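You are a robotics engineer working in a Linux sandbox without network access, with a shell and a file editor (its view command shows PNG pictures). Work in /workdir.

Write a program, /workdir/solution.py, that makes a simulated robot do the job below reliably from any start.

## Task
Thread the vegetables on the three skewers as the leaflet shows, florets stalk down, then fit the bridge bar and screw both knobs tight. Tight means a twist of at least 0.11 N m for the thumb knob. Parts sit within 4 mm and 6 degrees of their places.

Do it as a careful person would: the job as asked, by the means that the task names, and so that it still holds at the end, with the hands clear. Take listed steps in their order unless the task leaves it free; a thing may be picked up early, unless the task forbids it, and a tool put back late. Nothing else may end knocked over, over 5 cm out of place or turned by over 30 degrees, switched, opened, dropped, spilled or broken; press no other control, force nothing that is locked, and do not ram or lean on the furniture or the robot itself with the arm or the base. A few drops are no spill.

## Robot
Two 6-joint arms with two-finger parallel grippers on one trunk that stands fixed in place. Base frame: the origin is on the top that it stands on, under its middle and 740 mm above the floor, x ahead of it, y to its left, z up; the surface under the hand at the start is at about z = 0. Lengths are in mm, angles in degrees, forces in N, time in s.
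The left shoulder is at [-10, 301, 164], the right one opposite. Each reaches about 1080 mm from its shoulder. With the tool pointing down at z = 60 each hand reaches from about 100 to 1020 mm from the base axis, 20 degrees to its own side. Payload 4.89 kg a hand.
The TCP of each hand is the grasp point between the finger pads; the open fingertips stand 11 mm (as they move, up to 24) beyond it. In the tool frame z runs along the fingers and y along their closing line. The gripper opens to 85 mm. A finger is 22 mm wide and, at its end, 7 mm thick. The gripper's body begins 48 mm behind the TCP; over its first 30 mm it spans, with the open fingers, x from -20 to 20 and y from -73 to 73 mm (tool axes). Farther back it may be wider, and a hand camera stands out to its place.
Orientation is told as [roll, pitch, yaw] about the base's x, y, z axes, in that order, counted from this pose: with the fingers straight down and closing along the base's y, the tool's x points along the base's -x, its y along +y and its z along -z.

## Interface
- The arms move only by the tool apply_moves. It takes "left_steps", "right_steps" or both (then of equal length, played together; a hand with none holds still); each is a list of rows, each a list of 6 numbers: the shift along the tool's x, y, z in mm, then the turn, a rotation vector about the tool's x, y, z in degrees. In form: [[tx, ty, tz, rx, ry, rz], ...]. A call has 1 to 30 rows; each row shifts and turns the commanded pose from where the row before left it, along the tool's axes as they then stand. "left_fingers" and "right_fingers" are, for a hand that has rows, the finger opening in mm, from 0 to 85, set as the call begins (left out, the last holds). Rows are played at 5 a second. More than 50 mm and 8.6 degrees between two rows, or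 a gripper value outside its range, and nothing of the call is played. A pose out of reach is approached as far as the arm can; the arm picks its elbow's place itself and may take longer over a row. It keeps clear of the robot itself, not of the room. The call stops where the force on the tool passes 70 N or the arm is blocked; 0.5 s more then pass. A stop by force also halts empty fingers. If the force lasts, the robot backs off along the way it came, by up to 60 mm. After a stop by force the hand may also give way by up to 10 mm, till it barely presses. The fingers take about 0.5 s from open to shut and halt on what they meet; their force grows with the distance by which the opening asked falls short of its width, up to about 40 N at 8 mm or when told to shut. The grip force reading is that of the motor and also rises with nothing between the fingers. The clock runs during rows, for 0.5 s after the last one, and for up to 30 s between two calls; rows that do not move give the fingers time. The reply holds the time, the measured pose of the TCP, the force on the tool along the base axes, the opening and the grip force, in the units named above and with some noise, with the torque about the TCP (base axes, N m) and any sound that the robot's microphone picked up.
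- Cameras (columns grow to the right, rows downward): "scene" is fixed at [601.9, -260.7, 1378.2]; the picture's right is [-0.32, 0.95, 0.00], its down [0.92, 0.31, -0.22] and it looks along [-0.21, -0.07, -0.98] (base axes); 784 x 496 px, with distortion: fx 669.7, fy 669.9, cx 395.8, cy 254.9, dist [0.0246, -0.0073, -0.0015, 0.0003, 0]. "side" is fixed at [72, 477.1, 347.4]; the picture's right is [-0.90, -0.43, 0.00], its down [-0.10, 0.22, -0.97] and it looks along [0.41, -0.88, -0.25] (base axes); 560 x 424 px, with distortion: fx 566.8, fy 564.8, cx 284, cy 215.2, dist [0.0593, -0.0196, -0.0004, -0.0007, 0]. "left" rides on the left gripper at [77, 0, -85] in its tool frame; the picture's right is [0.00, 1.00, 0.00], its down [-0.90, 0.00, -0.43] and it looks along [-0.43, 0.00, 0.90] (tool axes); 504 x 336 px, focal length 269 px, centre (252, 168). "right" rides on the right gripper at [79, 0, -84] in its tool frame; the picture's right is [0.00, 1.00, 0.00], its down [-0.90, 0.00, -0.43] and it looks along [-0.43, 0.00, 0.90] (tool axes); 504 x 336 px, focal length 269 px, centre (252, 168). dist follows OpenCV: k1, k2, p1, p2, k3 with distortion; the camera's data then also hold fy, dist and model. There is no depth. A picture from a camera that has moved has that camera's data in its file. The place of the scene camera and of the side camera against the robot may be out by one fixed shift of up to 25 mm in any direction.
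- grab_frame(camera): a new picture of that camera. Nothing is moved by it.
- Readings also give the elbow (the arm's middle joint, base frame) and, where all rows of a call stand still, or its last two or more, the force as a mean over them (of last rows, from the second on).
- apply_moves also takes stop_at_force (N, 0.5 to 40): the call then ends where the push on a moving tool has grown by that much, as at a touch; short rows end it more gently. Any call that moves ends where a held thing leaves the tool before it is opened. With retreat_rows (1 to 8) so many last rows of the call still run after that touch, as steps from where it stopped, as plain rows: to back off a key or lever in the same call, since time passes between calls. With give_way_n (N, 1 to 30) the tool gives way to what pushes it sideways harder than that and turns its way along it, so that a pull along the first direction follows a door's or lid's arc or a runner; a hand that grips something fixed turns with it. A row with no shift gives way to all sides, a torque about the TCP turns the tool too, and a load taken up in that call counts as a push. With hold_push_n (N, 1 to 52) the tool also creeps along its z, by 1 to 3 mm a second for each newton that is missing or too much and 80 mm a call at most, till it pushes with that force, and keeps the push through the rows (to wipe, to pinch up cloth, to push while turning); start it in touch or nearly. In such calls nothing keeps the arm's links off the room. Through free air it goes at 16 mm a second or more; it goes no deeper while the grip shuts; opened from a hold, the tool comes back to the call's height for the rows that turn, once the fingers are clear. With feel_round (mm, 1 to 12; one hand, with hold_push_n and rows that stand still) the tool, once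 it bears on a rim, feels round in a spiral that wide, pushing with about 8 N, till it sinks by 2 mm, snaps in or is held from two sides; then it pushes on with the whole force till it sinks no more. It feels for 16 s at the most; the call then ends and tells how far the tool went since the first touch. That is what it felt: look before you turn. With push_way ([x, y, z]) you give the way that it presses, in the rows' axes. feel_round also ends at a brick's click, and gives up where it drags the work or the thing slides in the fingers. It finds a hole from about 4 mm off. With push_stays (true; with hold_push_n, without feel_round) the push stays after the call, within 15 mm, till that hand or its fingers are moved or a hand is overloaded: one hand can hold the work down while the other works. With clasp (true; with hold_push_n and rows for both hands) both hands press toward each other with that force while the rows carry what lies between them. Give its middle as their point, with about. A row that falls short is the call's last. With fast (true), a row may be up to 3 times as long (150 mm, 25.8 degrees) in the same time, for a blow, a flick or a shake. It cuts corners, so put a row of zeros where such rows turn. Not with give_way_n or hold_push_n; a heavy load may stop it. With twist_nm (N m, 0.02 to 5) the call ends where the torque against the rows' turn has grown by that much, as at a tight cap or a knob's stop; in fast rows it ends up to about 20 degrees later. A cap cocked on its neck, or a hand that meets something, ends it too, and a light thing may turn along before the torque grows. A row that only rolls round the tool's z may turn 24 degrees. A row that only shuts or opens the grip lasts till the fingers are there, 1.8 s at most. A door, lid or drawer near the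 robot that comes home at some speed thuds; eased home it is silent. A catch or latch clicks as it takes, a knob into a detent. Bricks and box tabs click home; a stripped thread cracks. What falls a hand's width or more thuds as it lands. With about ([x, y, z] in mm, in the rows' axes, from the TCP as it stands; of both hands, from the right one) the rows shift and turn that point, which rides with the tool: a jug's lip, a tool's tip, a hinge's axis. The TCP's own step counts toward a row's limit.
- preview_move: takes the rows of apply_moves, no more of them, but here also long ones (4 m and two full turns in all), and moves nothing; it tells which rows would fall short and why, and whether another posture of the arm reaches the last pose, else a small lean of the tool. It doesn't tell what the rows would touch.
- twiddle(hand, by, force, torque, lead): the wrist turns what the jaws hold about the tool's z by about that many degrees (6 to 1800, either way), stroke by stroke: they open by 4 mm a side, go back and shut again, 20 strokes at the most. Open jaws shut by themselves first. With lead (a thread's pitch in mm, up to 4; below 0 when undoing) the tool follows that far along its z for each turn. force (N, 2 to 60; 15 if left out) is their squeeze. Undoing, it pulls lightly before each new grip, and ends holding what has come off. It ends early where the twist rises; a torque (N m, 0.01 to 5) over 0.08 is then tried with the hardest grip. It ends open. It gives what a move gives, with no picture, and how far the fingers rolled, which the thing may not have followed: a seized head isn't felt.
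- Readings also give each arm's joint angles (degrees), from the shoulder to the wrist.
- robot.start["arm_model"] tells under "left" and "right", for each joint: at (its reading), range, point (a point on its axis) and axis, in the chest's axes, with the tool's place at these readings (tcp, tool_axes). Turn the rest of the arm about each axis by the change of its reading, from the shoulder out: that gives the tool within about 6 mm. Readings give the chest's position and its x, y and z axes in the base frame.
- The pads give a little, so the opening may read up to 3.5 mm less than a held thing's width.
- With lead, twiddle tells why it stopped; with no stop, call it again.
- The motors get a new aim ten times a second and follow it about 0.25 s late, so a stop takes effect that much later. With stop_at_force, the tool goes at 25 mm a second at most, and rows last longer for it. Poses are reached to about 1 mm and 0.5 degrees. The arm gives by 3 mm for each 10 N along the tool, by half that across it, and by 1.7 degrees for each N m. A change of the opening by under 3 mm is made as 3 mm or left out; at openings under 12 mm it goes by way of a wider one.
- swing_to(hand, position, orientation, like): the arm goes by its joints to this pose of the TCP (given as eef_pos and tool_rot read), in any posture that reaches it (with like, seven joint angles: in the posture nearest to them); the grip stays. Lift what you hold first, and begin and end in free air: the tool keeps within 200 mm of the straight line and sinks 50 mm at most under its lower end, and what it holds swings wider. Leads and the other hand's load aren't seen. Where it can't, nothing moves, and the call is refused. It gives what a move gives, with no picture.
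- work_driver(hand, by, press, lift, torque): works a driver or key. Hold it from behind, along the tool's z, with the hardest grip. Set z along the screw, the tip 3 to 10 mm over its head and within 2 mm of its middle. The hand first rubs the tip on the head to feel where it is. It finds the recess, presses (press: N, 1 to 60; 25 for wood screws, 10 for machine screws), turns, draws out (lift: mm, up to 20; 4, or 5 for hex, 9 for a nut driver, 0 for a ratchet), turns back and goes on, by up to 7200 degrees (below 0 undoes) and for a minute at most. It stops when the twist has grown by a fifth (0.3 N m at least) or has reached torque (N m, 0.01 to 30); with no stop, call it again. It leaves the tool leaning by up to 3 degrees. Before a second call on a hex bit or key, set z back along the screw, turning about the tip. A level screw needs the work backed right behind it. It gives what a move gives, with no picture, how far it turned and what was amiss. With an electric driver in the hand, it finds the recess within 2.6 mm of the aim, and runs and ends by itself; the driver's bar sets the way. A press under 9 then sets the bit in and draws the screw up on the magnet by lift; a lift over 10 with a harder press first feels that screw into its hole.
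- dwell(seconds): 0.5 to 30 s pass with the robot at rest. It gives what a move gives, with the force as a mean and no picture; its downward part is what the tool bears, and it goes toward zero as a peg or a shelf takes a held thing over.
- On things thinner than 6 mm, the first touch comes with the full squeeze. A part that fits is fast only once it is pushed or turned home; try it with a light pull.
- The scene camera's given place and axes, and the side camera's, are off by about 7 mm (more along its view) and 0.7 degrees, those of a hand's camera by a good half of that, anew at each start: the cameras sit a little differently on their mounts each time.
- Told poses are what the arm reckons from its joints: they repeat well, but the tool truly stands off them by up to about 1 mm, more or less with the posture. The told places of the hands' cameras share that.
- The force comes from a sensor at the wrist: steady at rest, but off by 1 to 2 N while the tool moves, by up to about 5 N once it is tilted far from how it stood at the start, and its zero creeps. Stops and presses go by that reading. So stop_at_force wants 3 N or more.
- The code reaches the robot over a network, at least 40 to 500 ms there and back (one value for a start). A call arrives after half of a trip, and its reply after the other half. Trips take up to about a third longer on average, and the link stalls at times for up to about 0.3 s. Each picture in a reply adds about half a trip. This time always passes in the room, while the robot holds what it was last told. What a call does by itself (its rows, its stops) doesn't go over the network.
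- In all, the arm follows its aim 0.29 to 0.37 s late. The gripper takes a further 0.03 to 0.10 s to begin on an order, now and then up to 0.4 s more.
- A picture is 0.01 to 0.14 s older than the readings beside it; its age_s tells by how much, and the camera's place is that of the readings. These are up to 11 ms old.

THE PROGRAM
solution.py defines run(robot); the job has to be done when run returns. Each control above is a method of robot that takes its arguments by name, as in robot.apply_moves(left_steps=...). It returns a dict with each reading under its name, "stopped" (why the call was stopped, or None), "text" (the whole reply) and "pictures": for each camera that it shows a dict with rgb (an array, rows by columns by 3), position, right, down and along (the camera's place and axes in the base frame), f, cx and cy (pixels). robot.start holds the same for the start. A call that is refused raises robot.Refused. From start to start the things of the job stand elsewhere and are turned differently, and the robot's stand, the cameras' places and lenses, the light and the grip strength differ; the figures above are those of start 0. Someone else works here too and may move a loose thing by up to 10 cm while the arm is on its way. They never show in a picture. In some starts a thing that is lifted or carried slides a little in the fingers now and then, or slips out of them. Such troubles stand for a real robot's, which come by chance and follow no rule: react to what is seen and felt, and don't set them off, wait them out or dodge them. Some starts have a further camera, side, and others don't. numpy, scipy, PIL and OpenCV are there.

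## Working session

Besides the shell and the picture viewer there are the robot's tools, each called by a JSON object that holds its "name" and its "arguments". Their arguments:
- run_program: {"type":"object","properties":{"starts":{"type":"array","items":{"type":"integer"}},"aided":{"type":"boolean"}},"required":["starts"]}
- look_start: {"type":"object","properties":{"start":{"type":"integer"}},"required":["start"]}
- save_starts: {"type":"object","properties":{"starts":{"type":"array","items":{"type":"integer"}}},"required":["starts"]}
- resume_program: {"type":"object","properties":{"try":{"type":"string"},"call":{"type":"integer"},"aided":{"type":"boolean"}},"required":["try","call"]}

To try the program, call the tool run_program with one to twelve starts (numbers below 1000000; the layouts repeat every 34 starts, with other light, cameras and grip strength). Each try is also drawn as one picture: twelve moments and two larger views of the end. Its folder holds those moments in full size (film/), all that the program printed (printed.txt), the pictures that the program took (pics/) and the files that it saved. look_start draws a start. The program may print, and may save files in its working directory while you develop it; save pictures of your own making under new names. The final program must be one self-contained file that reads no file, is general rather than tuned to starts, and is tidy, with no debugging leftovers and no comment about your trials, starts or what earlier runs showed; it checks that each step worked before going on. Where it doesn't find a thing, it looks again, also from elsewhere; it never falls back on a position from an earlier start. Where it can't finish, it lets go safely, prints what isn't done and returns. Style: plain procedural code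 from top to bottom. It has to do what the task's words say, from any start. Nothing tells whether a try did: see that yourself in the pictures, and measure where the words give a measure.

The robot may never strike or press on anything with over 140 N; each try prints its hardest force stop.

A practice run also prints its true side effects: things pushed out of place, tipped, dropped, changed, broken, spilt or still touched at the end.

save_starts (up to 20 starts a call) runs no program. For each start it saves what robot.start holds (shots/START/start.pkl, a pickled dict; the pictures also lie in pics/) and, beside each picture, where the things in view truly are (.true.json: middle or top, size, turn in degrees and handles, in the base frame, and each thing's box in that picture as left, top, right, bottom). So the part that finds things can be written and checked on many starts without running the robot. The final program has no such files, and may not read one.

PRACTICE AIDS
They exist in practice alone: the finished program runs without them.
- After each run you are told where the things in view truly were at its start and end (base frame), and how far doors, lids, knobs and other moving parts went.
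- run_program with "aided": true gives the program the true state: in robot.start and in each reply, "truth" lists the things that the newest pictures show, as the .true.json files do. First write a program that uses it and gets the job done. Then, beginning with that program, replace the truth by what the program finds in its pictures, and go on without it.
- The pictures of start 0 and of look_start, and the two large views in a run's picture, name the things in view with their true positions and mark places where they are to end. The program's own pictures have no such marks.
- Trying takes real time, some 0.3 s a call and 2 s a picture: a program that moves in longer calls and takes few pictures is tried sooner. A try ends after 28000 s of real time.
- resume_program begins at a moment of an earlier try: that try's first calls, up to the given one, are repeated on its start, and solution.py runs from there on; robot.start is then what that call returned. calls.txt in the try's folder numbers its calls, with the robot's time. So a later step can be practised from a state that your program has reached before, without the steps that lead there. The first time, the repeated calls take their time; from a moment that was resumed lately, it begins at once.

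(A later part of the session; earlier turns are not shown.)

```bash
cd /workdir && wc -l src/*.py w/z_dev.py && cat w/build.sh && cat src/a_head.py src/b_arm.py
```

```text
   80 src/a_head.py
  318 src/b_arm.py
  162 src/c_view.py
   62 src/d_calib.py
  110 src/e_fit.py
  175 src/f_find.py
   87 src/g_survey.py
  261 src/h_grasp.py
  171 src/i_thread.py
   95 src/j_job.py
   80 w/z_dev.py
 1601 total
cd /workdir; if [ "$1" = final ]; then cat src/[a-y]_*.py > solution.py; else cat src/[a-y]_*.py w/z_dev.py $1 > solution.py; fi; python -m py_compile solution.py && wc -l solution.py
"""Thread the vegetables on the three skewers, fit the bridge bar and screw both knobs tight.

Lengths are in mm, angles in degrees. A pose is a 4 x 4 matrix in the base frame. A part's own
frame lies in its middle, with z along its hole.
"""
import itertools

import cv2
import numpy as np
from scipy import ndimage, optimize
from scipy.sparse import csgraph
from scipy.spatial.transform import Rotation

UP = np.array([0.0, 0.0, 1.0])
TOOL_DOWN = np.diag([-1.0, 1.0, -1.0])

# The leaflet's steps 2 to 5, each from the reader's left to the right.
LAYERS = [("corn", "courgette", "pepper"),
          ("pepper", "floret", "courgette"),
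          ("courgette", "corn", "floret"),
          ("floret", "pepper", "corn")]

SKEWERS = ("left", "middle", "right")

HEIGHT = {"corn": 22.0, "courgette": 20.0, "pepper": 12.0, "floret": 32.0, "knob": 17.0, "bar": 10.0}
WIDTH = {"corn": 43.0, "courgette": 40.0, "pepper": 36.0, "floret": 41.0, "knob": 27.0, "bar": 22.0}
BAR_LENGTH = 164.0
SKEWER_PITCH = 66.0
SKEWER_TOP = 124.0
COLLAR_TOP = 16.0
BOARD_TOP = 8.0
TRAY_FLOOR = 4.0


# ---------------------------------------------------------------- poses

def unit(v):
    return v / np.maximum(np.linalg.norm(v, axis=-1, keepdims=True), 1e-9)


def make_pose(place, axes=np.eye(3)):
    place, axes = np.asarray(place, float), np.asarray(axes, float)
    pose = np.zeros(np.broadcast_shapes(place.shape[:-1], axes.shape[:-2]) + (4, 4))
    pose[..., :3, :3], pose[..., :3, 3], pose[..., 3, 3] = axes, place, 1.0
    return pose


def turn(vector):
    return Rotation.from_rotvec(vector, degrees=True).as_matrix()


def turn_between(axes, other):
    return Rotation.from_matrix(axes.T @ other).as_rotvec(degrees=True)


def shifted(pose, by):
    return make_pose(pose[..., :3, 3] + by, pose[..., :3, :3])


def carry(pose, points):
    return points @ np.swapaxes(pose[..., :3, :3], -1, -2) + pose[..., None, :3, 3]


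def tool_axes(roll, pitch, yaw):
    return Rotation.from_euler("xyz", [roll, pitch, yaw], degrees=True).as_matrix() @ TOOL_DOWN


def distance(pose, other):
    """How far apart two poses are, seen from above."""
    return np.linalg.norm(pose[:2, 3] - other[:2, 3])


def heading(pose):
    return np.degrees(np.arctan2(pose[1, 0], pose[0, 0]))


def tilt(pose):
    return np.degrees(np.arccos(np.clip(pose[..., 2, 2], -1, 1)))


# ---------------------------------------------------------------- the arms and what they must keep clear of

SIDE = {"left": -1, "right": 1}
OTHER = {"left": "right", "right": "left"}
UPPER_ARM, FOREARM, WRIST_OFFSET, WRIST_LINK, TOOL_LENGTH = 425.0, 392.0, 134.0, 100.0, 242.0
JOINT_LOW = np.array([-165.0, -90.0, 16.0, -60.0, 22.0, -171.0])
JOINT_HIGH = np.array([165.0, 108.0, 161.0, 265.0, 158.0, 171.0])
JOINT_SWEEP = np.array([10.0, 10.0, 8.0, 5.0, 4.0, 1.5])
PARKED = {"left": np.array([-15.0, -15.0, 95.0, 80.0, 90.0, 0.0]),
          "right": np.array([75.0, 0.0, 40.0, 40.0, 90.0, 0.0])}
PALM = -48.0
MAST = [((0, 0, 0), (0, 0, 90), 50), ((65, 0, 112), (-115, 0, 112), 40), ((5, 0, 115), (-250, 0, 1050), 30)]


def fingertip(opening):
    """How far the fingertips stand beyond the TCP."""
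    return np.sqrt(57.5 ** 2 - (opening / 2 - 5.5) ** 2) - 33.0


def arm_links(cell, hand, joints):
    """The tool's poses, and the links as (end, end, radius), for rows of joint angles."""
    q, side = np.radians(np.atleast_2d(joints)), SIDE[hand]
    swing = side * q[:, 0]
    ahead = np.stack([np.cos(swing), np.sin(swing), 0 * swing], 1)
    across = side * np.cross(UP, ahead)
    pitch = q[:, 1] + q[:, 2] - q[:, 3]
    upper, fore, link = [np.sin(a)[:, None] * ahead + np.cos(a)[:, None] * UP
                         for a in (q[:, 1], q[:, 1] + q[:, 2], pitch + np.pi / 2)]
    shoulder = cell["shoulder"][hand] + 0 * ahead
    elbow = shoulder + UPPER_ARM * upper
    wrist1 = elbow + FOREARM * fore
    wrist2 = wrist1 + WRIST_OFFSET * across
    wrist3 = wrist2 + WRIST_LINK * link
    bend = np.stack([pitch, -side * (q[:, 4] - np.pi / 2), -side * q[:, 5]], 1)
    axes = (Rotation.from_rotvec(swing[:, None] * UP) * Rotation.from_euler("YXZ", bend)).as_matrix() @ TOOL_DOWN
    along = axes[:, :, 2]
    links = [(shoulder - 130 * UP, shoulder + 30 * UP, 64), (shoulder, shoulder + 168 * across, 64),
             (shoulder + 138 * across, elbow + 138 * across, 54), (elbow + 168 * across, elbow + 10 * across, 64),
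             (elbow + 7 * across, wrist1 + 7 * across, 43), (wrist1 - 28 * across, wrist2, 43),
             (wrist2 - 33 * link, wrist3, 43), (wrist3 - 33 * along, wrist3 + 125 * along, 42)]
    return make_pose(wrist3 + TOOL_LENGTH * along, axes), links


def solve_joints(cell, hand, poses):
    """Joint angles for these tool poses, and which of the poses are in reach."""
    poses, side = np.reshape(poses, (-1, 4, 4)), SIDE[hand]
    wrist = poses[:, :3, 3] - TOOL_LENGTH * poses[:, :3, 2] - cell["shoulder"][hand]
    out = np.sqrt(np.maximum(wrist[:, 0] ** 2 + wrist[:, 1] ** 2 - WRIST_OFFSET ** 2, 0))
    swing = np.arctan2(wrist[:, 1], wrist[:, 0]) - side * np.arctan2(WRIST_OFFSET, out)
    m = Rotation.from_rotvec(-swing[:, None] * UP).as_matrix() @ poses[:, :3, :3] @ TOOL_DOWN
    pitch = np.arctan2(m[:, 0, 2], m[:, 2, 2])
    r, z = out - WRIST_LINK * np.cos(pitch), wrist[:, 2] + WRIST_LINK * np.sin(pitch)
    elbow = np.arccos(np.clip((r * r + z * z - UPPER_ARM ** 2 - FOREARM ** 2) / (2 * UPPER_ARM * FOREARM), -1, 1))
    lift = np.arctan2(r, z) - np.arctan2(FOREARM * np.sin(elbow), UPPER_ARM + FOREARM * np.cos(elbow))
    q = np.degrees(np.stack([side * swing, lift, elbow, lift + elbow - pitch,
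                             np.pi / 2 + side * np.arcsin(np.clip(m[:, 1, 2], -1, 1)),
                             -side * np.arctan2(m[:, 1, 0], m[:, 1, 1])], 1))
    return q, (out > 70) & np.all((q >= JOINT_LOW) & (q <= JOINT_HIGH), axis=1)


def hand_balls(opening):
    """Balls (x, y, z, radius) in the tool frame that cover the gripper; the fingers' come first."""
    y, tip = opening / 2, fingertip(opening)
    balls = [(x, s * (y + 6), tip - back, 6.5) for s in (-1, 1) for x in (-5, 5) for back in (6.5, 17, 28)]
    for s in (-1, 1):
        balls += [(0, s * (y + 9), tip - 44, 15), (0, s * (y + 22), tip - 52, 14), (0, s * 55, -82, 17),
                  (0, s * (y + 77) / 2, (tip - 134) / 2, 15), (0, s * (y + 20) / 2, (tip - 128) / 2, 21),
                  (0, s * 20, -76, 27), (-42, s * 9, -92, 18), (-42, s * 9, -112, 18)]
    return np.array(balls + [(81, 0, -99, 23), (52, 0, -114, 14)], float)


def load_balls(kind, grip):
    """Balls in the tool frame that cover a held part."""
    if kind == "bar":
        middles, radius = [(x, 0, 0) for x in np.linspace(-72, 72, 9)], 13.0
    else:
        radius = min(HEIGHT[kind], 20.0) / 2 + 1
        ring = WIDTH[kind] / 2 - radius + 2
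        middles = [(ring * np.cos(a), ring * np.sin(a), z) for a in np.arange(8) * np.pi / 4
                   for z in {radius - 1 - HEIGHT[kind] / 2, HEIGHT[kind] / 2 - radius + 1}]
    return np.c_[carry(grip, np.array(middles, float)), np.full(len(middles), radius)]


def rod_distance(points, end, other_end):
    along = np.asarray(other_end, float) - end
    offset = points - end
    share = np.clip(np.sum(offset * along, -1) / np.maximum(np.sum(along * along, -1), 1e-9), 0, 1)
    return np.linalg.norm(offset - share[..., None] * along, axis=-1)


def skewer_foot(stand, index):
    return carry(stand, np.array([[(index - 1) * SKEWER_PITCH, 0.0, 0.0]]))[0]


def stack_top(cell, index):
    return COLLAR_TOP + sum(HEIGHT[kind] for kind in cell["stacks"][index])


def room_distance(cell, points):
    """Distance from the walls, from the standing leaflets and from the mast."""
    x, y, z = np.moveaxis(points, -1, 0)
    gap = np.minimum(cell["far_wall"] - x, y - cell["side_wall"])
    for front, low, high in cell["leaflets"]:
        beside = np.maximum(low - y, y - high)
        before = np.maximum((front - x) * 0.89 + z * 0.45, np.maximum(z - 270, front - x))
        under = np.minimum(np.minimum(-before - 10, z - 6), beside + 45)
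        gap = np.minimum(gap, np.hypot(np.maximum(np.maximum(before, under), 0), np.maximum(beside, 0)))
    for end, other_end, radius in MAST:
        gap = np.minimum(gap, rod_distance(points, np.array(end), other_end) - radius)
    return gap


def stand_distance(cell, points, spare=None):
    """Distance from the stand and from what is threaded on it, but for the skewer that is worked on."""
    if cell["stand"] is None:
        return np.full(points.shape[:-1], np.inf)
    x, y, z = np.moveaxis((points - cell["stand"][:3, 3]) @ cell["stand"][:3, :3], -1, 0)
    outside = np.maximum(abs(x) - 101, abs(y) - 46)
    gap = np.hypot(outside, np.maximum(z - 10, 0)) - 4
    gap = np.where(outside < 0, np.minimum(gap, z - TRAY_FLOOR), gap)
    for index, stack in enumerate(cell["stacks"]):
        if index != spare:
            off = np.hypot(x - (index - 1) * SKEWER_PITCH, y)
            skewer = (14.0, SKEWER_TOP + 8) if cell["bar_on"] else (3.5, SKEWER_TOP)
            for radius, height in (skewer, (23.0 if stack else 12.0, stack_top(cell, index))):
                gap = np.minimum(gap, np.hypot(np.maximum(off - radius, 0), np.maximum(z - height, 0)))
    return gap


def clearance(cell, hand, joints, opening, load=None, spare=None, floor=0.0):
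    """For each row of joint angles, the least room that is left beyond the usual margins."""
    pose, links = arm_links(cell, hand, joints)
    balls = hand_balls(opening) if load is None else np.vstack([hand_balls(opening), load])
    points, radii = [carry(pose, balls[:, :3])], [balls[:, 3]]
    for (end, other_end, radius), count in zip(links[:0:-1], (6, 5, 6, 10, 5, 10, 4)):
        points.append(end[:, None] + np.linspace(0, 1, count)[:, None] * (other_end - end)[:, None])
        radii.append(np.full(count, radius + 5.0))
    points, radii = np.concatenate(points, 1), np.concatenate(radii)
    gap = np.minimum(room_distance(cell, points) - 6, stand_distance(cell, points, spare) - 2)
    gap = np.minimum(gap, points[..., 2] - floor)
    other_pose, other_links = arm_links(cell, OTHER[hand], joints_of(cell, OTHER[hand]))
    hand_rod = (other_pose[:, :3, 3] - 30 * other_pose[:, :3, 2], other_pose[:, :3, 3] - 90 * other_pose[:, :3, 2], 95)
    for end, other_end, radius in other_links + [hand_rod]:
        gap = np.minimum(gap, rod_distance(points, end[0], other_end[0]) - radius - 6)
    for count, own in ((len(balls) + 11, links[:3]), (len(balls), links[3:6])):
        for end, other_end, radius in own:
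            near = rod_distance(points[:, :count], end[:, None], other_end[:, None]) - radius - 4
            gap[:, :count] = np.minimum(gap[:, :count], near)
    for shoulder in cell["shoulder"].values():
        off = np.linalg.norm(points[..., :2] - shoulder[:2], axis=-1)
        gap = np.minimum(gap, np.hypot(np.maximum(off - 80, 0), np.maximum(points[..., 2] - 30, 0)))
    return np.min(gap - radii, axis=1)


def joint_line(start, end, step=12.0):
    count = max(1, int(np.ceil(np.linalg.norm((end - start) * JOINT_SWEEP) / step)))
    return start + np.linspace(0, 1, count + 1)[:, None] * (end - start)


def find_path(cell, hand, goal, opening, load=None):
    """Postures that lead from where the arm is to the goal through free air, or None."""
    start = joints_of(cell, hand)
    ends = np.array([start, goal])
    end_room = clearance(cell, hand, ends, opening, load, floor=50.0)

    def free(a, b):
        line = joint_line(a, b)
        away = np.linalg.norm((line[:, None] - ends) * JOINT_SWEEP, axis=2)
        wanted = np.minimum(14.0, np.min(end_room - 1.5 + 0.04 * away, axis=1))
        wrist = arm_links(cell, hand, line)[1][7][0] - cell["shoulder"][hand]
        if np.any(np.hypot(wrist[:, 0], wrist[:, 1]) < 1.1 * WRIST_OFFSET):
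            return False
        return bool(np.all(clearance(cell, hand, line, opening, load, floor=50.0) >= wanted))

    if free(start, goal):
        return [start, goal]
    dice = np.random.default_rng(0)
    poses = arm_links(cell, hand, ends)[0]
    raised, reached = solve_joints(cell, hand, [shifted(poses, [-back, 0, up]) for up in (40, 90, 160) for back in (0, 60)])
    nodes = np.vstack([ends, raised[reached]])
    blocked = set()
    for spread in (0.3, 0.7, 1.2, 1.8):
        extra = start + dice.random((300, 6)) * (goal - start) + spread * dice.normal(size=(300, 6)) * [25, 25, 25, 25, 15, 30]
        extra[:, 3] = extra[:, 1] + extra[:, 2] - spread * dice.normal(size=300) * 20
        extra = extra[np.all((extra > JOINT_LOW) & (extra < JOINT_HIGH), axis=1)]
        nodes = np.vstack([nodes, extra[clearance(cell, hand, extra, opening, load, floor=50.0) > 17][:40]])
        cost = np.linalg.norm((nodes[:, None] - nodes) * JOINT_SWEEP, axis=2) + 60
        checked = set()
        for _ in range(400):
            for a, b in blocked:
                cost[a, b] = cost[b, a] = 0
            before = csgraph.dijkstra(cost, indices=1, return_predecessors=True)[1]
            if before[0] < 0:
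                break
            chain = [0]
            while chain[-1] != 1:
                chain.append(before[chain[-1]])
            for edge in zip(chain, chain[1:]):
                if edge not in checked and not free(nodes[edge[0]], nodes[edge[1]]):
                    blocked.add(edge)
                    break
                checked.add(edge)
            else:
                return list(nodes[chain])
    return None


def straight_line(start, end, step=45.0):
    spin = turn_between(start[:3, :3], end[:3, :3])
    shift = end[:3, 3] - start[:3, 3]
    count = max(1, int(np.ceil(max(np.linalg.norm(shift) / step, np.linalg.norm(spin) / 8.5))))
    share = np.arange(1, count + 1)[:, None] / count
    return make_pose(start[:3, 3] + share * shift, start[:3, :3] @ turn(share * spin))


# ---------------------------------------------------------------- moving

STILL = [0.0] * 6


def joints_of(cell, hand):
    return np.delete(cell["reading"][hand + "_joint angles"], 2).astype(float)


def as_if_parked(cell, hand):
    return dict(cell, reading=dict(cell["reading"], **{hand + "_joint angles": np.insert(PARKED[hand], 2, 0)}))


def feasible(cell, hand, poses, opening, load=None, spare=None, floor=0.0):
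    """The room that is left at each of these tool poses; far below 0 where one is out of reach."""
    joints, reached = solve_joints(cell, hand, poses)
    room = np.full(len(joints), -999.0)
    if reached.any():
        room[reached] = clearance(cell, hand, joints[reached], opening, load, spare, floor)
    return room.reshape(np.shape(poses)[:-2])


def pose_of(cell, hand):
    return make_pose(cell["reading"][hand + "_eef_pos"], tool_axes(*cell["reading"][hand + "_tool_rot"]))


def opening_of(cell, hand):
    return cell["reading"][hand + "_gripper_width"]


def rows_along(start, poses):
    steps = np.linalg.inv(np.concatenate([[start], poses[:-1]])) @ poses
    return np.c_[steps[:, :3, 3], Rotation.from_matrix(steps[:, :3, :3]).as_rotvec(degrees=True)].tolist()


def play(cell, hand, rows, fingers=None, **options):
    """Plays the rows. Returns why they were stopped, or None."""
    if fingers is not None:
        options[hand + "_fingers"] = float(np.clip(fingers, 0, 85))
    for first in range(0, len(rows), 30):
        try:
            cell["reading"] = cell["robot"].apply_moves(**{hand + "_steps": rows[first:first + 30]}, **options)
        except cell["robot"].Refused as refusal:
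            return str(refusal)
        if cell["reading"]["stopped"]:
            break
    return cell["reading"]["stopped"]


def set_fingers(cell, hand, opening):
    play(cell, hand, [STILL] * 3, opening)


def move_straight(cell, hand, pose, step=45.0, **options):
    start = pose_of(cell, hand)
    return play(cell, hand, rows_along(start, straight_line(start, pose, step)) + [STILL] * 2, **options)


def lift(cell, hand, by, step=20.0):
    return move_straight(cell, hand, shifted(pose_of(cell, hand), by), step)


def path_poses(cell, hand, path):
    """The tool's poses along a chain of postures, each at most a row's length from the last."""
    fine = arm_links(cell, hand, np.vstack([joint_line(a, b, 1.5) for a, b in zip(path, path[1:])]))[0]
    steps = np.array(rows_along(fine[0], fine))
    length = np.cumsum(np.maximum(np.linalg.norm(steps[:, :3], axis=1) / 44, np.linalg.norm(steps[:, 3:], axis=1) / 7.4))
    marks = np.linspace(0, length[-1], max(1, int(np.ceil(length[-1]))) + 1)[1:]
    poses = [pose_of(cell, hand)]
    for pose in fine[np.minimum(np.searchsorted(length, marks), len(fine) - 1)]:
        poses += list(straight_line(poses[-1], pose, 49.0))
    return np.array(poses[1:])


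def robot_agrees(cell, hand, poses):
    """Asks the robot whether it can go through these poses without meeting itself."""
    keep = np.unique(np.linspace(0, len(poses) - 1, min(len(poses), 30)).round().astype(int))
    try:
        reply = cell["robot"].preview_move(**{hand + "_steps": rows_along(pose_of(cell, hand), poses[keep])})
    except cell["robot"].Refused:
        return True
    return "fall short" not in reply["text"]


def travel(cell, hand, goal, fingers=None, load=None, onward=None):
    """Takes the tool through free air to a pose. Returns whether it got there."""
    joints, reached = solve_joints(cell, hand, goal)
    path = find_path(cell, hand, joints[0], max(opening_of(cell, hand), fingers or 0), load) if reached[0] else None
    if path is None:
        return False
    poses = path_poses(cell, hand, path)
    if not robot_agrees(cell, hand, poses if onward is None else np.concatenate([poses, onward])):
        return False
    stopped = play(cell, hand, rows_along(pose_of(cell, hand), poses) + [STILL] * 2, fingers)
    return not stopped and np.linalg.norm(pose_of(cell, hand)[:3, 3] - goal[:3, 3]) < 8


def park(cell, hand):
    if np.abs(joints_of(cell, hand) - PARKED[hand]).max() < 4:
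        return True
    return travel(cell, hand, arm_links(cell, hand, PARKED[hand])[0][0])
```

```bash
cd /workdir && cat src/c_view.py src/d_calib.py src/e_fit.py
```

```text
# ---------------------------------------------------------------- pictures

WOOD_TINT = np.array([0.22, -0.28])
BALL = unit(np.array([way for way in itertools.product((-1.0, 0.0, 1.0), repeat=3) if any(way)]))


def camera_pose(picture):
    axes = np.array([picture["right"], picture["down"], picture["along"]], float).T
    return make_pose(picture["position"], Rotation.from_matrix(axes).as_matrix())


def project(view, points):
    local = (points - view["eye"][:3, 3]) @ view["eye"][:3, :3]
    return view["f"] * local[..., :2] / np.maximum(local[..., 2:], 1.0) + view["middle"]


def rays(view, pixels):
    flat = (np.asarray(pixels, float) - view["middle"]) / view["f"]
    return unit(np.concatenate([flat, np.ones_like(flat[..., :1])], -1)) @ view["eye"][:3, :3].T


def sample(image, pixels):
    """The image's values at these places, between the pixels too; 0 outside."""
    where = np.clip(pixels - 0.5, -10, 5000).astype(np.float32).reshape(-1, pixels.shape[-2], 2)
    values = cv2.remap(np.asarray(image, np.float32), where, None, cv2.INTER_LINEAR)
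    return values.reshape(pixels.shape[:-1] + image.shape[2:])


def blot_out(mask, view, points):
    """Clears the pixels that a convex body with these corners hides."""
    points = np.asarray(points, float)
    points = points[(points - view["eye"][:3, 3]) @ view["eye"][:3, 2] > 15]
    if len(points) > 2:
        pixels = np.clip((project(view, points) - 0.5) * 16, -3e5, 3e5).round().astype(np.int32)
        cv2.fillConvexPoly(mask, cv2.convexHull(pixels), 0, shift=4)


def colour_gains(images):
    """Gains that make white neutral and give the table its usual brightness."""
    pixels = np.vstack([cv2.blur(image.astype(np.float32), (5, 5))[::3, ::3].reshape(-1, 3) for image in images])
    pixels = pixels[(pixels.max(1) > 60) & (pixels.max(1) < 245)] + 1
    tint = np.log(pixels[:, ::2] / pixels[:, 1:2])
    counts = ndimage.gaussian_filter(np.histogram2d(*tint.T, bins=200, range=[[-1, 1], [-1, 1]])[0], 2.5)
    pairs = counts * np.roll(counts, -np.round(WOOD_TINT * 100).astype(int), (0, 1))
    white = (np.array(np.unravel_index(np.argmax(pairs), pairs.shape)) - 99.5) / 100
    wood = np.linalg.norm(tint - white - WOOD_TINT, axis=1) < 0.08
    return np.exp([-white[0], 0, -white[1]]) * 105 / np.median(pixels[wood, 1])


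def clear_of_robot(view):
    """The pixels that neither the fingers nor the arms hide."""
    y, tip = view["opening"] / 2, fingertip(view["opening"])
    mask = np.ones(view["raw"].shape[:2], np.uint8)
    for side in (-1, 1):
        for wide, ys, zs in ((11, (0, 8), (0, -38)), (9, (0, 13), (-7, -38)), (16, (1, 34), (-38, -60))):
            corners = [(x, side * (y + b), tip + c) for x in (-wide, wide) for b in ys for c in zs]
            blot_out(mask, view, carry(view["tool"], np.array(corners)))
    for end, other_end, radius in view["arms"] + MAST:
        blot_out(mask, view, (np.linspace(end, other_end, 6)[:, None] + radius * BALL).reshape(-1, 3))
    return mask


def make_view(cell, hand, picture):
    """A hand camera's picture with even colours and with the camera's corrected place."""
    view = {"hand": hand, "raw": picture["rgb"], "told": camera_pose(picture), "f": picture["f"],
            "middle": np.array([picture["cx"], picture["cy"]]), "opening": opening_of(cell, hand),
            "tool": camera_pose(picture) @ np.linalg.inv(cell["mount"][hand]),
            "arms": [(end[0], other_end[0], radius) for arm in SIDE
                     for end, other_end, radius in arm_links(cell, arm, joints_of(cell, arm))[1][:4 if arm == hand else 8]]}
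    develop(cell, view)
    return view


def ramp(values, zero, one):
    return np.clip((values - zero) / (one - zero), 0, 1)


def colour_maps(rgb):
    """For each material, how much each pixel looks like it, from 0 to 1."""
    soft = cv2.GaussianBlur(rgb, (0, 0), 0.8) + 4
    light = soft[..., 1]
    red, blue = [np.log(soft[..., k] / light) * (1 + 0.55 * ramp(light, 130, 235)) for k in (0, 2)]
    green = -red - 0.82 * blue
    plain = ramp(abs(green), 0.11, 0.06)
    maps = {"wood": plain * ramp(red, 0.08, 0.13) * ramp(light, 22, 32),
            "white": ramp(abs(green), 0.055, 0.03) * ramp(abs(red), 0.08, 0.05) * ramp(light, 60, 85),
            "tray": ramp(blue - red, 0.07, 0.16) * ramp(green, 0.3, 0.2) * ramp(green, -0.2, -0.12),
            "corn": ramp(red, 0.1, 0.17) * ramp(red, 0.6, 0.48) * ramp(green, 0.1, 0.2) * ramp(light, 32, 48),
            "pale": ramp(red, 0.17, 0.12) * ramp(green, 0.025, 0.06) * ramp(light, 45, 70),
            "peel": ramp(red, 0.22, 0.15) * ramp(green, 0.09, 0.17) * ramp(light, 85, 60),
            "pepper": ramp(green, -0.25, -0.55) * ramp(blue, -0.55, -0.4),
            "knob": ramp(light, 105, 75) * ramp(red, 0.15, 0.08) * ramp(blue - red, 0.2, 0.13) * ramp(green, 0.15, 0.09)}
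    maps["flesh"] = maps["pale"] * ramp(green, 0.11, 0.16)
    maps["courgette"] = np.maximum(maps["peel"], maps["flesh"] * ramp(red + 0.13 * blue, 0.025, 0.005))
    maps["floret"] = maps["pale"] * ramp(green, 0.17, 0.12)
    maps["knob"] = np.maximum(maps["knob"], ramp(light, 45, 30) * ramp(abs(green), 0.25, 0.15))
    maps["metal"] = ramp(abs(green), 0.1, 0.05) * ramp(abs(red), 0.12, 0.07) * ramp(light, 35, 55)
    return maps


def develop(cell, view):
    hand = view["hand"]
    view["eye"] = view["told"] @ cell["camera_error"][hand]
    gains = cell["gains"][hand].astype(np.float32)
    view["rgb"] = np.minimum(view["raw"] * gains, 255 * gains.min())
    view["maps"] = colour_maps(view["rgb"])
    view["tone"] = np.sqrt(cv2.GaussianBlur(view["rgb"], (0, 0), 0.6))
    margin = 5 if hand in cell["calibrated"] else 25
    view["free"] = cv2.erode(clear_of_robot(view), cv2.getStructuringElement(cv2.MORPH_ELLIPSE, (margin, margin)))


def look(cell, hand):
    return make_view(cell, hand, cell["robot"].grab_frame(camera=hand)["pictures"][hand])


def sight_is_free(cell, hand, joints, target):
    """For rows of joint angles: whether nothing big stands between the hand's camera and the target."""
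    pose, links = arm_links(cell, hand, joints)
    eye = (pose @ cell["mount"][hand])[:, :3, 3]
    line = target + np.linspace(0.12, 0.9, 12)[:, None] * (eye - target)[:, None]
    gap = room_distance(cell, line)
    if cell["stand"] is not None and np.linalg.norm(target - cell["stand"][:3, 3]) > 75:
        gap = np.minimum(gap, stand_distance(cell, line) + 6)
    for end, other_end, radius in links[:4] + arm_links(cell, OTHER[hand], joints_of(cell, OTHER[hand]))[1]:
        gap = np.minimum(gap, rod_distance(line, end[:, None], other_end[:, None]) - radius)
    return gap.min(axis=1) > 14


def viewpoints(cell, hand, target, away, earlier=(), slant=25.0):
    """Tool poses that show the target from a side other than the earlier views', the handiest first."""
    mount = cell["mount"][hand]
    axes = np.array([tool_axes(roll, pitch, yaw) for yaw in range(-180, 180, 20) for pitch in (-35, -18, 0, 22, 45)
                     for roll in (-25, 0, 25)])
    spots = unit(np.array([[x, y, 1.0] for x in (-0.4, 0, 0.4) for y in (-0.25, 0.0)])) * away
    ways = (axes @ mount[:3, :3] @ spots.T).transpose(0, 2, 1).reshape(-1, 3)
    axes, off_middle = np.repeat(axes, len(spots), axis=0), np.tile(np.linalg.norm(spots[:, :2], axis=1) / away, len(axes))
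    poses = make_pose(target - ways - axes @ mount[:3, 3], axes)
    joints, good = solve_joints(cell, hand, poses)
    steep = np.degrees(np.arccos(-ways[:, 2] / away))
    cost = (np.linalg.norm((joints - joints_of(cell, hand)) * JOINT_SWEEP, axis=1) / 25 + abs(steep - slant)
            + 15 * off_middle + 0.2 * np.degrees(np.arccos(np.clip(-axes[:, 2, 2], -1, 1))))
    for view in earlier:
        apart = np.degrees(np.arccos(np.clip(unit(ways) @ unit(target - view["eye"][:3, 3]), -1, 1)))
        cost += 2.5 * np.maximum(42 - apart, 0)
    order = np.array([k for k in np.argsort(cost) if good[k] and steep[k] < 58], int)
    for first in range(0, len(order), 400):
        some = order[first:first + 400]
        good = (clearance(cell, hand, joints[some], 85.0, floor=52.0) > 5) & sight_is_free(cell, hand, joints[some], target)
        if good.any():
            return poses[some][good]
    return poses[:0]


def look_at(cell, hand, target, away, earlier=(), slant=25.0, fingers=85.0, load=None):
    """Takes a picture of the target from about so far away, or from farther where there is no room."""
    for farther in (0, 60, 140):
        for pose in viewpoints(cell, hand, target, away + farther, earlier, slant)[:32:8]:
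            if travel(cell, hand, pose, fingers, load):
                return look(cell, hand)
    return None


# ---------------------------------------------------------------- how a hand's camera sits on its mount

def features(view):
    if "features" not in view:
        grey = np.clip(view["rgb"].mean(2), 0, 255).astype(np.uint8)
        finder = cv2.SIFT_create(700, contrastThreshold=0.02, enable_precise_upscale=True)
        points, looks = finder.detectAndCompute(grey, cv2.erode(view["free"], np.ones((9, 9), np.uint8)))
        view["features"] = np.reshape([point.pt for point in points], (-1, 2)) + 0.5, looks
    return view["features"]


def meeting(eye, way, other_eye, other_way):
    """For pairs of sight lines: by how much they miss each other (radians), and where they come closest."""
    base = other_eye - eye
    normal, other_normal = np.cross(unit(base), way), np.cross(unit(base), other_way)
    miss = np.sum(normal * other_way, -1) / np.sqrt(np.sum(normal ** 2 + other_normal ** 2, -1) + 1e-9)
    across = np.cross(way, other_way)
    reach = np.sum(np.cross(base, other_way) * across, -1) / (np.sum(across ** 2, -1) + 1e-12)
    return miss, eye + reach[..., None] * way


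def shared_points(view, other):
    """The pixels at which two views show the same spots."""
    (pixels, looks), (other_pixels, other_looks) = features(view), features(other)
    if min(len(pixels), len(other_pixels)) < 10 or np.linalg.norm(view["eye"][:3, 3] - other["eye"][:3, 3]) < 30:
        return np.zeros((0, 2, 2))
    pairs = np.reshape([(pixels[best.queryIdx], other_pixels[best.trainIdx])
                        for best, second in cv2.BFMatcher().knnMatch(looks, other_looks, k=2)
                        if best.distance < 0.75 * second.distance], (-1, 2, 2))
    miss, spots = meeting(view["eye"][:3, 3], rays(view, pairs[:, 0]), other["eye"][:3, 3], rays(other, pairs[:, 1]))
    return pairs[(abs(miss) < 0.035) & (spots[:, 2] > -40) & (spots[:, 2] < 0.8 * view["eye"][2, 3])]


def calibrate(cell, hand, views):
    """Finds the camera's true place on the hand, as that at which the views' sight lines meet best."""
    told, ways, weights = [], [], []
    for view, other in itertools.combinations(views, 2):
        pairs = shared_points(view, other)
        if len(pairs) >= 10:
            told += [(view["told"], other["told"])] * len(pairs)
            ways += list(unit(np.concatenate([(pairs - view["middle"]) / view["f"], np.ones((len(pairs), 2, 1))], -1)))
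            weights += [view["f"] * min(1.0, np.sqrt(40 / len(pairs)))] * len(pairs)
    if len(told) < 60:
        return False
    told, ways = np.array(told), np.array(ways)

    def misses(error):
        eyes = told @ make_pose(error[:3], turn(error[3:]))
        sight = np.einsum("nkij,nkj->nki", eyes[..., :3, :3], ways)
        return np.r_[weights * meeting(eyes[:, 0, :3, 3], sight[:, 0], eyes[:, 1, :3, 3], sight[:, 1])[0],
                     error / [15, 15, 15, 1.5, 1.5, 1.5]]

    error = np.zeros(6)
    for scale in (2.0, 0.3):
        error = optimize.least_squares(misses, error, loss="cauchy", f_scale=scale).x
    cell["camera_error"][hand] = make_pose(error[:3], turn(error[3:]))
    cell["calibrated"].add(hand)
    for view in views:
        develop(cell, view)
    return True


# ---------------------------------------------------------------- fitting a shape to its edges in the pictures

def rings(*levels, x=0.0, half=(0.0, 0.0)):
    """Points on circles (radius, z) round the z axis; with half, on rectangles with corners that round."""
    angle = (np.arange(32) + 0.5) * np.pi / 16
    way = np.c_[np.cos(angle), np.sin(angle)]
    return np.vstack([np.c_[radius * way + np.sign(way) * half + [x, 0], np.full(32, z)] for radius, z in levels])


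def both_faces(radius, z, material, role, **shape):
    return [(rings((radius, side * z), **shape), material, role) for side in (1, -1)]


# Each shape is a list of convex pieces: their points, their material, and what they are.
SHAPE = {
    "corn": [(rings((19.6, -11), (20.8, -8), (20.8, 8), (19.6, 11)), "corn", "body")]
    + both_faces(15.3, 11, "pale", "face") + both_faces(3.7, 11, "pale", "hole"),
    "courgette": [(rings((19.5, -10), (19.5, 10)), "courgette", "body")]
    + both_faces(19.0, 10, "flesh", "face") + both_faces(3.7, 10, "pale", "hole"),
    "pepper": [(rings((5.5, -6), (7.5, -3), (7.5, 2), (4.5, 6), half=(10.3, 10.3)), "pepper", "body")]
    + both_faces(0.8, 6, "pepper", "hole", half=(2.7, 2.7)),
    "floret": [(rings((14, -6), (18, -3), (19.3, 2), (18, 7), (14, 12), (7, 15.5)), "floret", "body"),
               (rings((10.5, -16), (11.5, -8)), "pale", "body"), (rings((3.9, 15.5)), "pale", "hole"),
               (rings((3.9, -16)), "pale", "hole"), (rings((10.5, -16)), "flesh", "face")],
    "knob": [(rings((13.3, -8.5), (13.3, 7), (9, 8.5)), "knob", "body")],
    "bar": both_faces(0.1, 5, "metal", "face", half=(81.9, 10.9))
    + [hole for x in (-SKEWER_PITCH, 0, SKEWER_PITCH) for hole in both_faces(3.9, 5, "metal", "hole", x=x)],
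    "stand": [(rings((12, 14), half=(91.7, 37)), "tray", "body")]}


def corners_of(kind, pose):
    return carry(pose, np.vstack([points for points, _, _ in SHAPE[kind]]))


def contours(kind, pose, view):
    """Where the shape's edges should show: points on them, their outward directions, material and role."""
    found, hulls = [], []
    eye = (view["eye"][:3, 3] - pose[:3, 3]) @ pose[:3, :3]
    for points, material, role in SHAPE[kind]:
        if role != "body" and unit(eye - points.mean(0))[2] * np.sign(points[0, 2]) < 0.3:
            continue
        points = carry(pose, points)
        pixels = project(view, points).astype(np.float32)
        order = cv2.convexHull(pixels, returnPoints=False)[:, 0]
        sides = pixels[np.roll(order, -1)] - pixels[order]
        run = np.r_[0, np.cumsum(np.linalg.norm(sides, axis=1) + 1e-6)]
        count = int(np.clip(run[-1] / 4, 12, 140))
        marks = (np.arange(count) + 0.5) * run[-1] / count
        side = np.searchsorted(run, marks) - 1
        share = ((marks - run[side]) / np.diff(run)[side])[:, None]
        points = (1 - share) * points[order[side]] + share * points[np.roll(order, -1)[side]]
        found.append((points, unit(sides[side] @ [[0, -1], [1, 0]]), material, role))
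        hulls.append(pixels[order] if role == "body" else None)
    for number, (points, outward, material, role) in enumerate(found):
        pixels = project(view, points)
        shown = np.min([sample(view["free"], pixels + step * outward) for step in (-3, 3)], axis=0) > 0.9
        for other, hull in enumerate(hulls):
            if role == "body" and hull is not None and other != number:
                shown &= [cv2.pointPolygonTest(hull, pixel, False) < 0 for pixel in (pixels + 2 * outward).tolist()]
        if shown.any():
            yield points[shown], outward[shown], material, role


def nearest_edges(view, pixels, outward, material, role, reach):
    """How far out from these pixels the material's edge truly lies, and how plain it is there, from 0 to 1."""
    steps = np.arange(-2 * reach - 5, 2 * reach + 6) / 2
    line = pixels[:, None] + steps[:, None] * outward[:, None]
    tone, inside = sample(view["tone"], line), sample(view["maps"][material], line)
    rise = tone[:, 7:-3] - tone[:, 3:-7]
    if role == "hole":
        strength = np.maximum(rise.sum(-1), 0) / 1.7 * (0.3 + 0.7 * inside[:, 10:])
    else:
        strength = np.linalg.norm(rise, axis=-1) * np.maximum(inside[:, :-10] - 0.85 * inside[:, 10:], 0)
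    steps = steps[5:-5]
    best = np.argmax(strength / (1 + (steps / reach) ** 2), axis=1)
    peak = strength[np.arange(len(best)), best]
    near = np.maximum(strength - 0.6 * peak[:, None], 0) * (abs(steps - steps[best][:, None]) <= 1.5) + 1e-9
    return near @ steps / near.sum(1), ramp(peak, 0.1, 0.7)


def fit_shape(kind, pose, views, slack, reaches=(12, 8, 5, 4, 3, 3), slack_axes=np.eye(3)):
    """Moves the shape from this pose till its edges lie on those in the views. slack tells how far it may be
    off along and about the axes. Returns the pose and, for each role, the share of edges that agree."""
    first = pose
    stiff = np.diag(1 / np.asarray(slack, float)) @ np.kron(np.eye(2), slack_axes.T)
    for reach in reaches:
        slopes, offsets, weights, roles = [np.zeros((0, 6))], [[]], [[]], []
        for view in views:
            for points, outward, material, role in contours(kind, pose, view):
                pixels = project(view, points)
                offset, plain = nearest_edges(view, pixels, outward, material, role, reach)
                slope = np.stack([np.sum((project(view, points + 0.1 * axis) - pixels) * outward, 1) * 10 for axis in np.eye(3)], 1)
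                slopes.append(np.c_[slope, np.radians(np.cross(points - pose[:3, 3], slope))])
                offsets.append(offset)
                weights.append(plain)
                roles += [role] * len(points)
        slopes, offsets, weights, roles = np.vstack(slopes), np.hstack(offsets), np.hstack(weights), np.array(roles)
        strayed = np.r_[pose[:3, 3] - first[:3, 3], turn_between(pose[:3, :3].T, first[:3, :3].T)]
        change = np.zeros(6)
        for _ in range(4):
            trust = 0.4 * weights / (1 + ((offsets - slopes @ change) / (reach / 3)) ** 2)
            change = np.linalg.solve((slopes.T * trust) @ slopes + stiff.T @ stiff,
                                     (slopes.T * trust) @ offsets - stiff.T @ stiff @ strayed)
        pose = make_pose(pose[:3, 3] + change[:3], turn(change[3:]) @ pose[:3, :3])
    agree = weights / (1 + ((offsets - slopes @ change) / 1.5) ** 4)
    scores = {role: float(agree[roles == role].mean()) for role in set(roles)}
    scores["all"] = float(agree.sum() / (len(agree) + 3))
    return pose, scores
```

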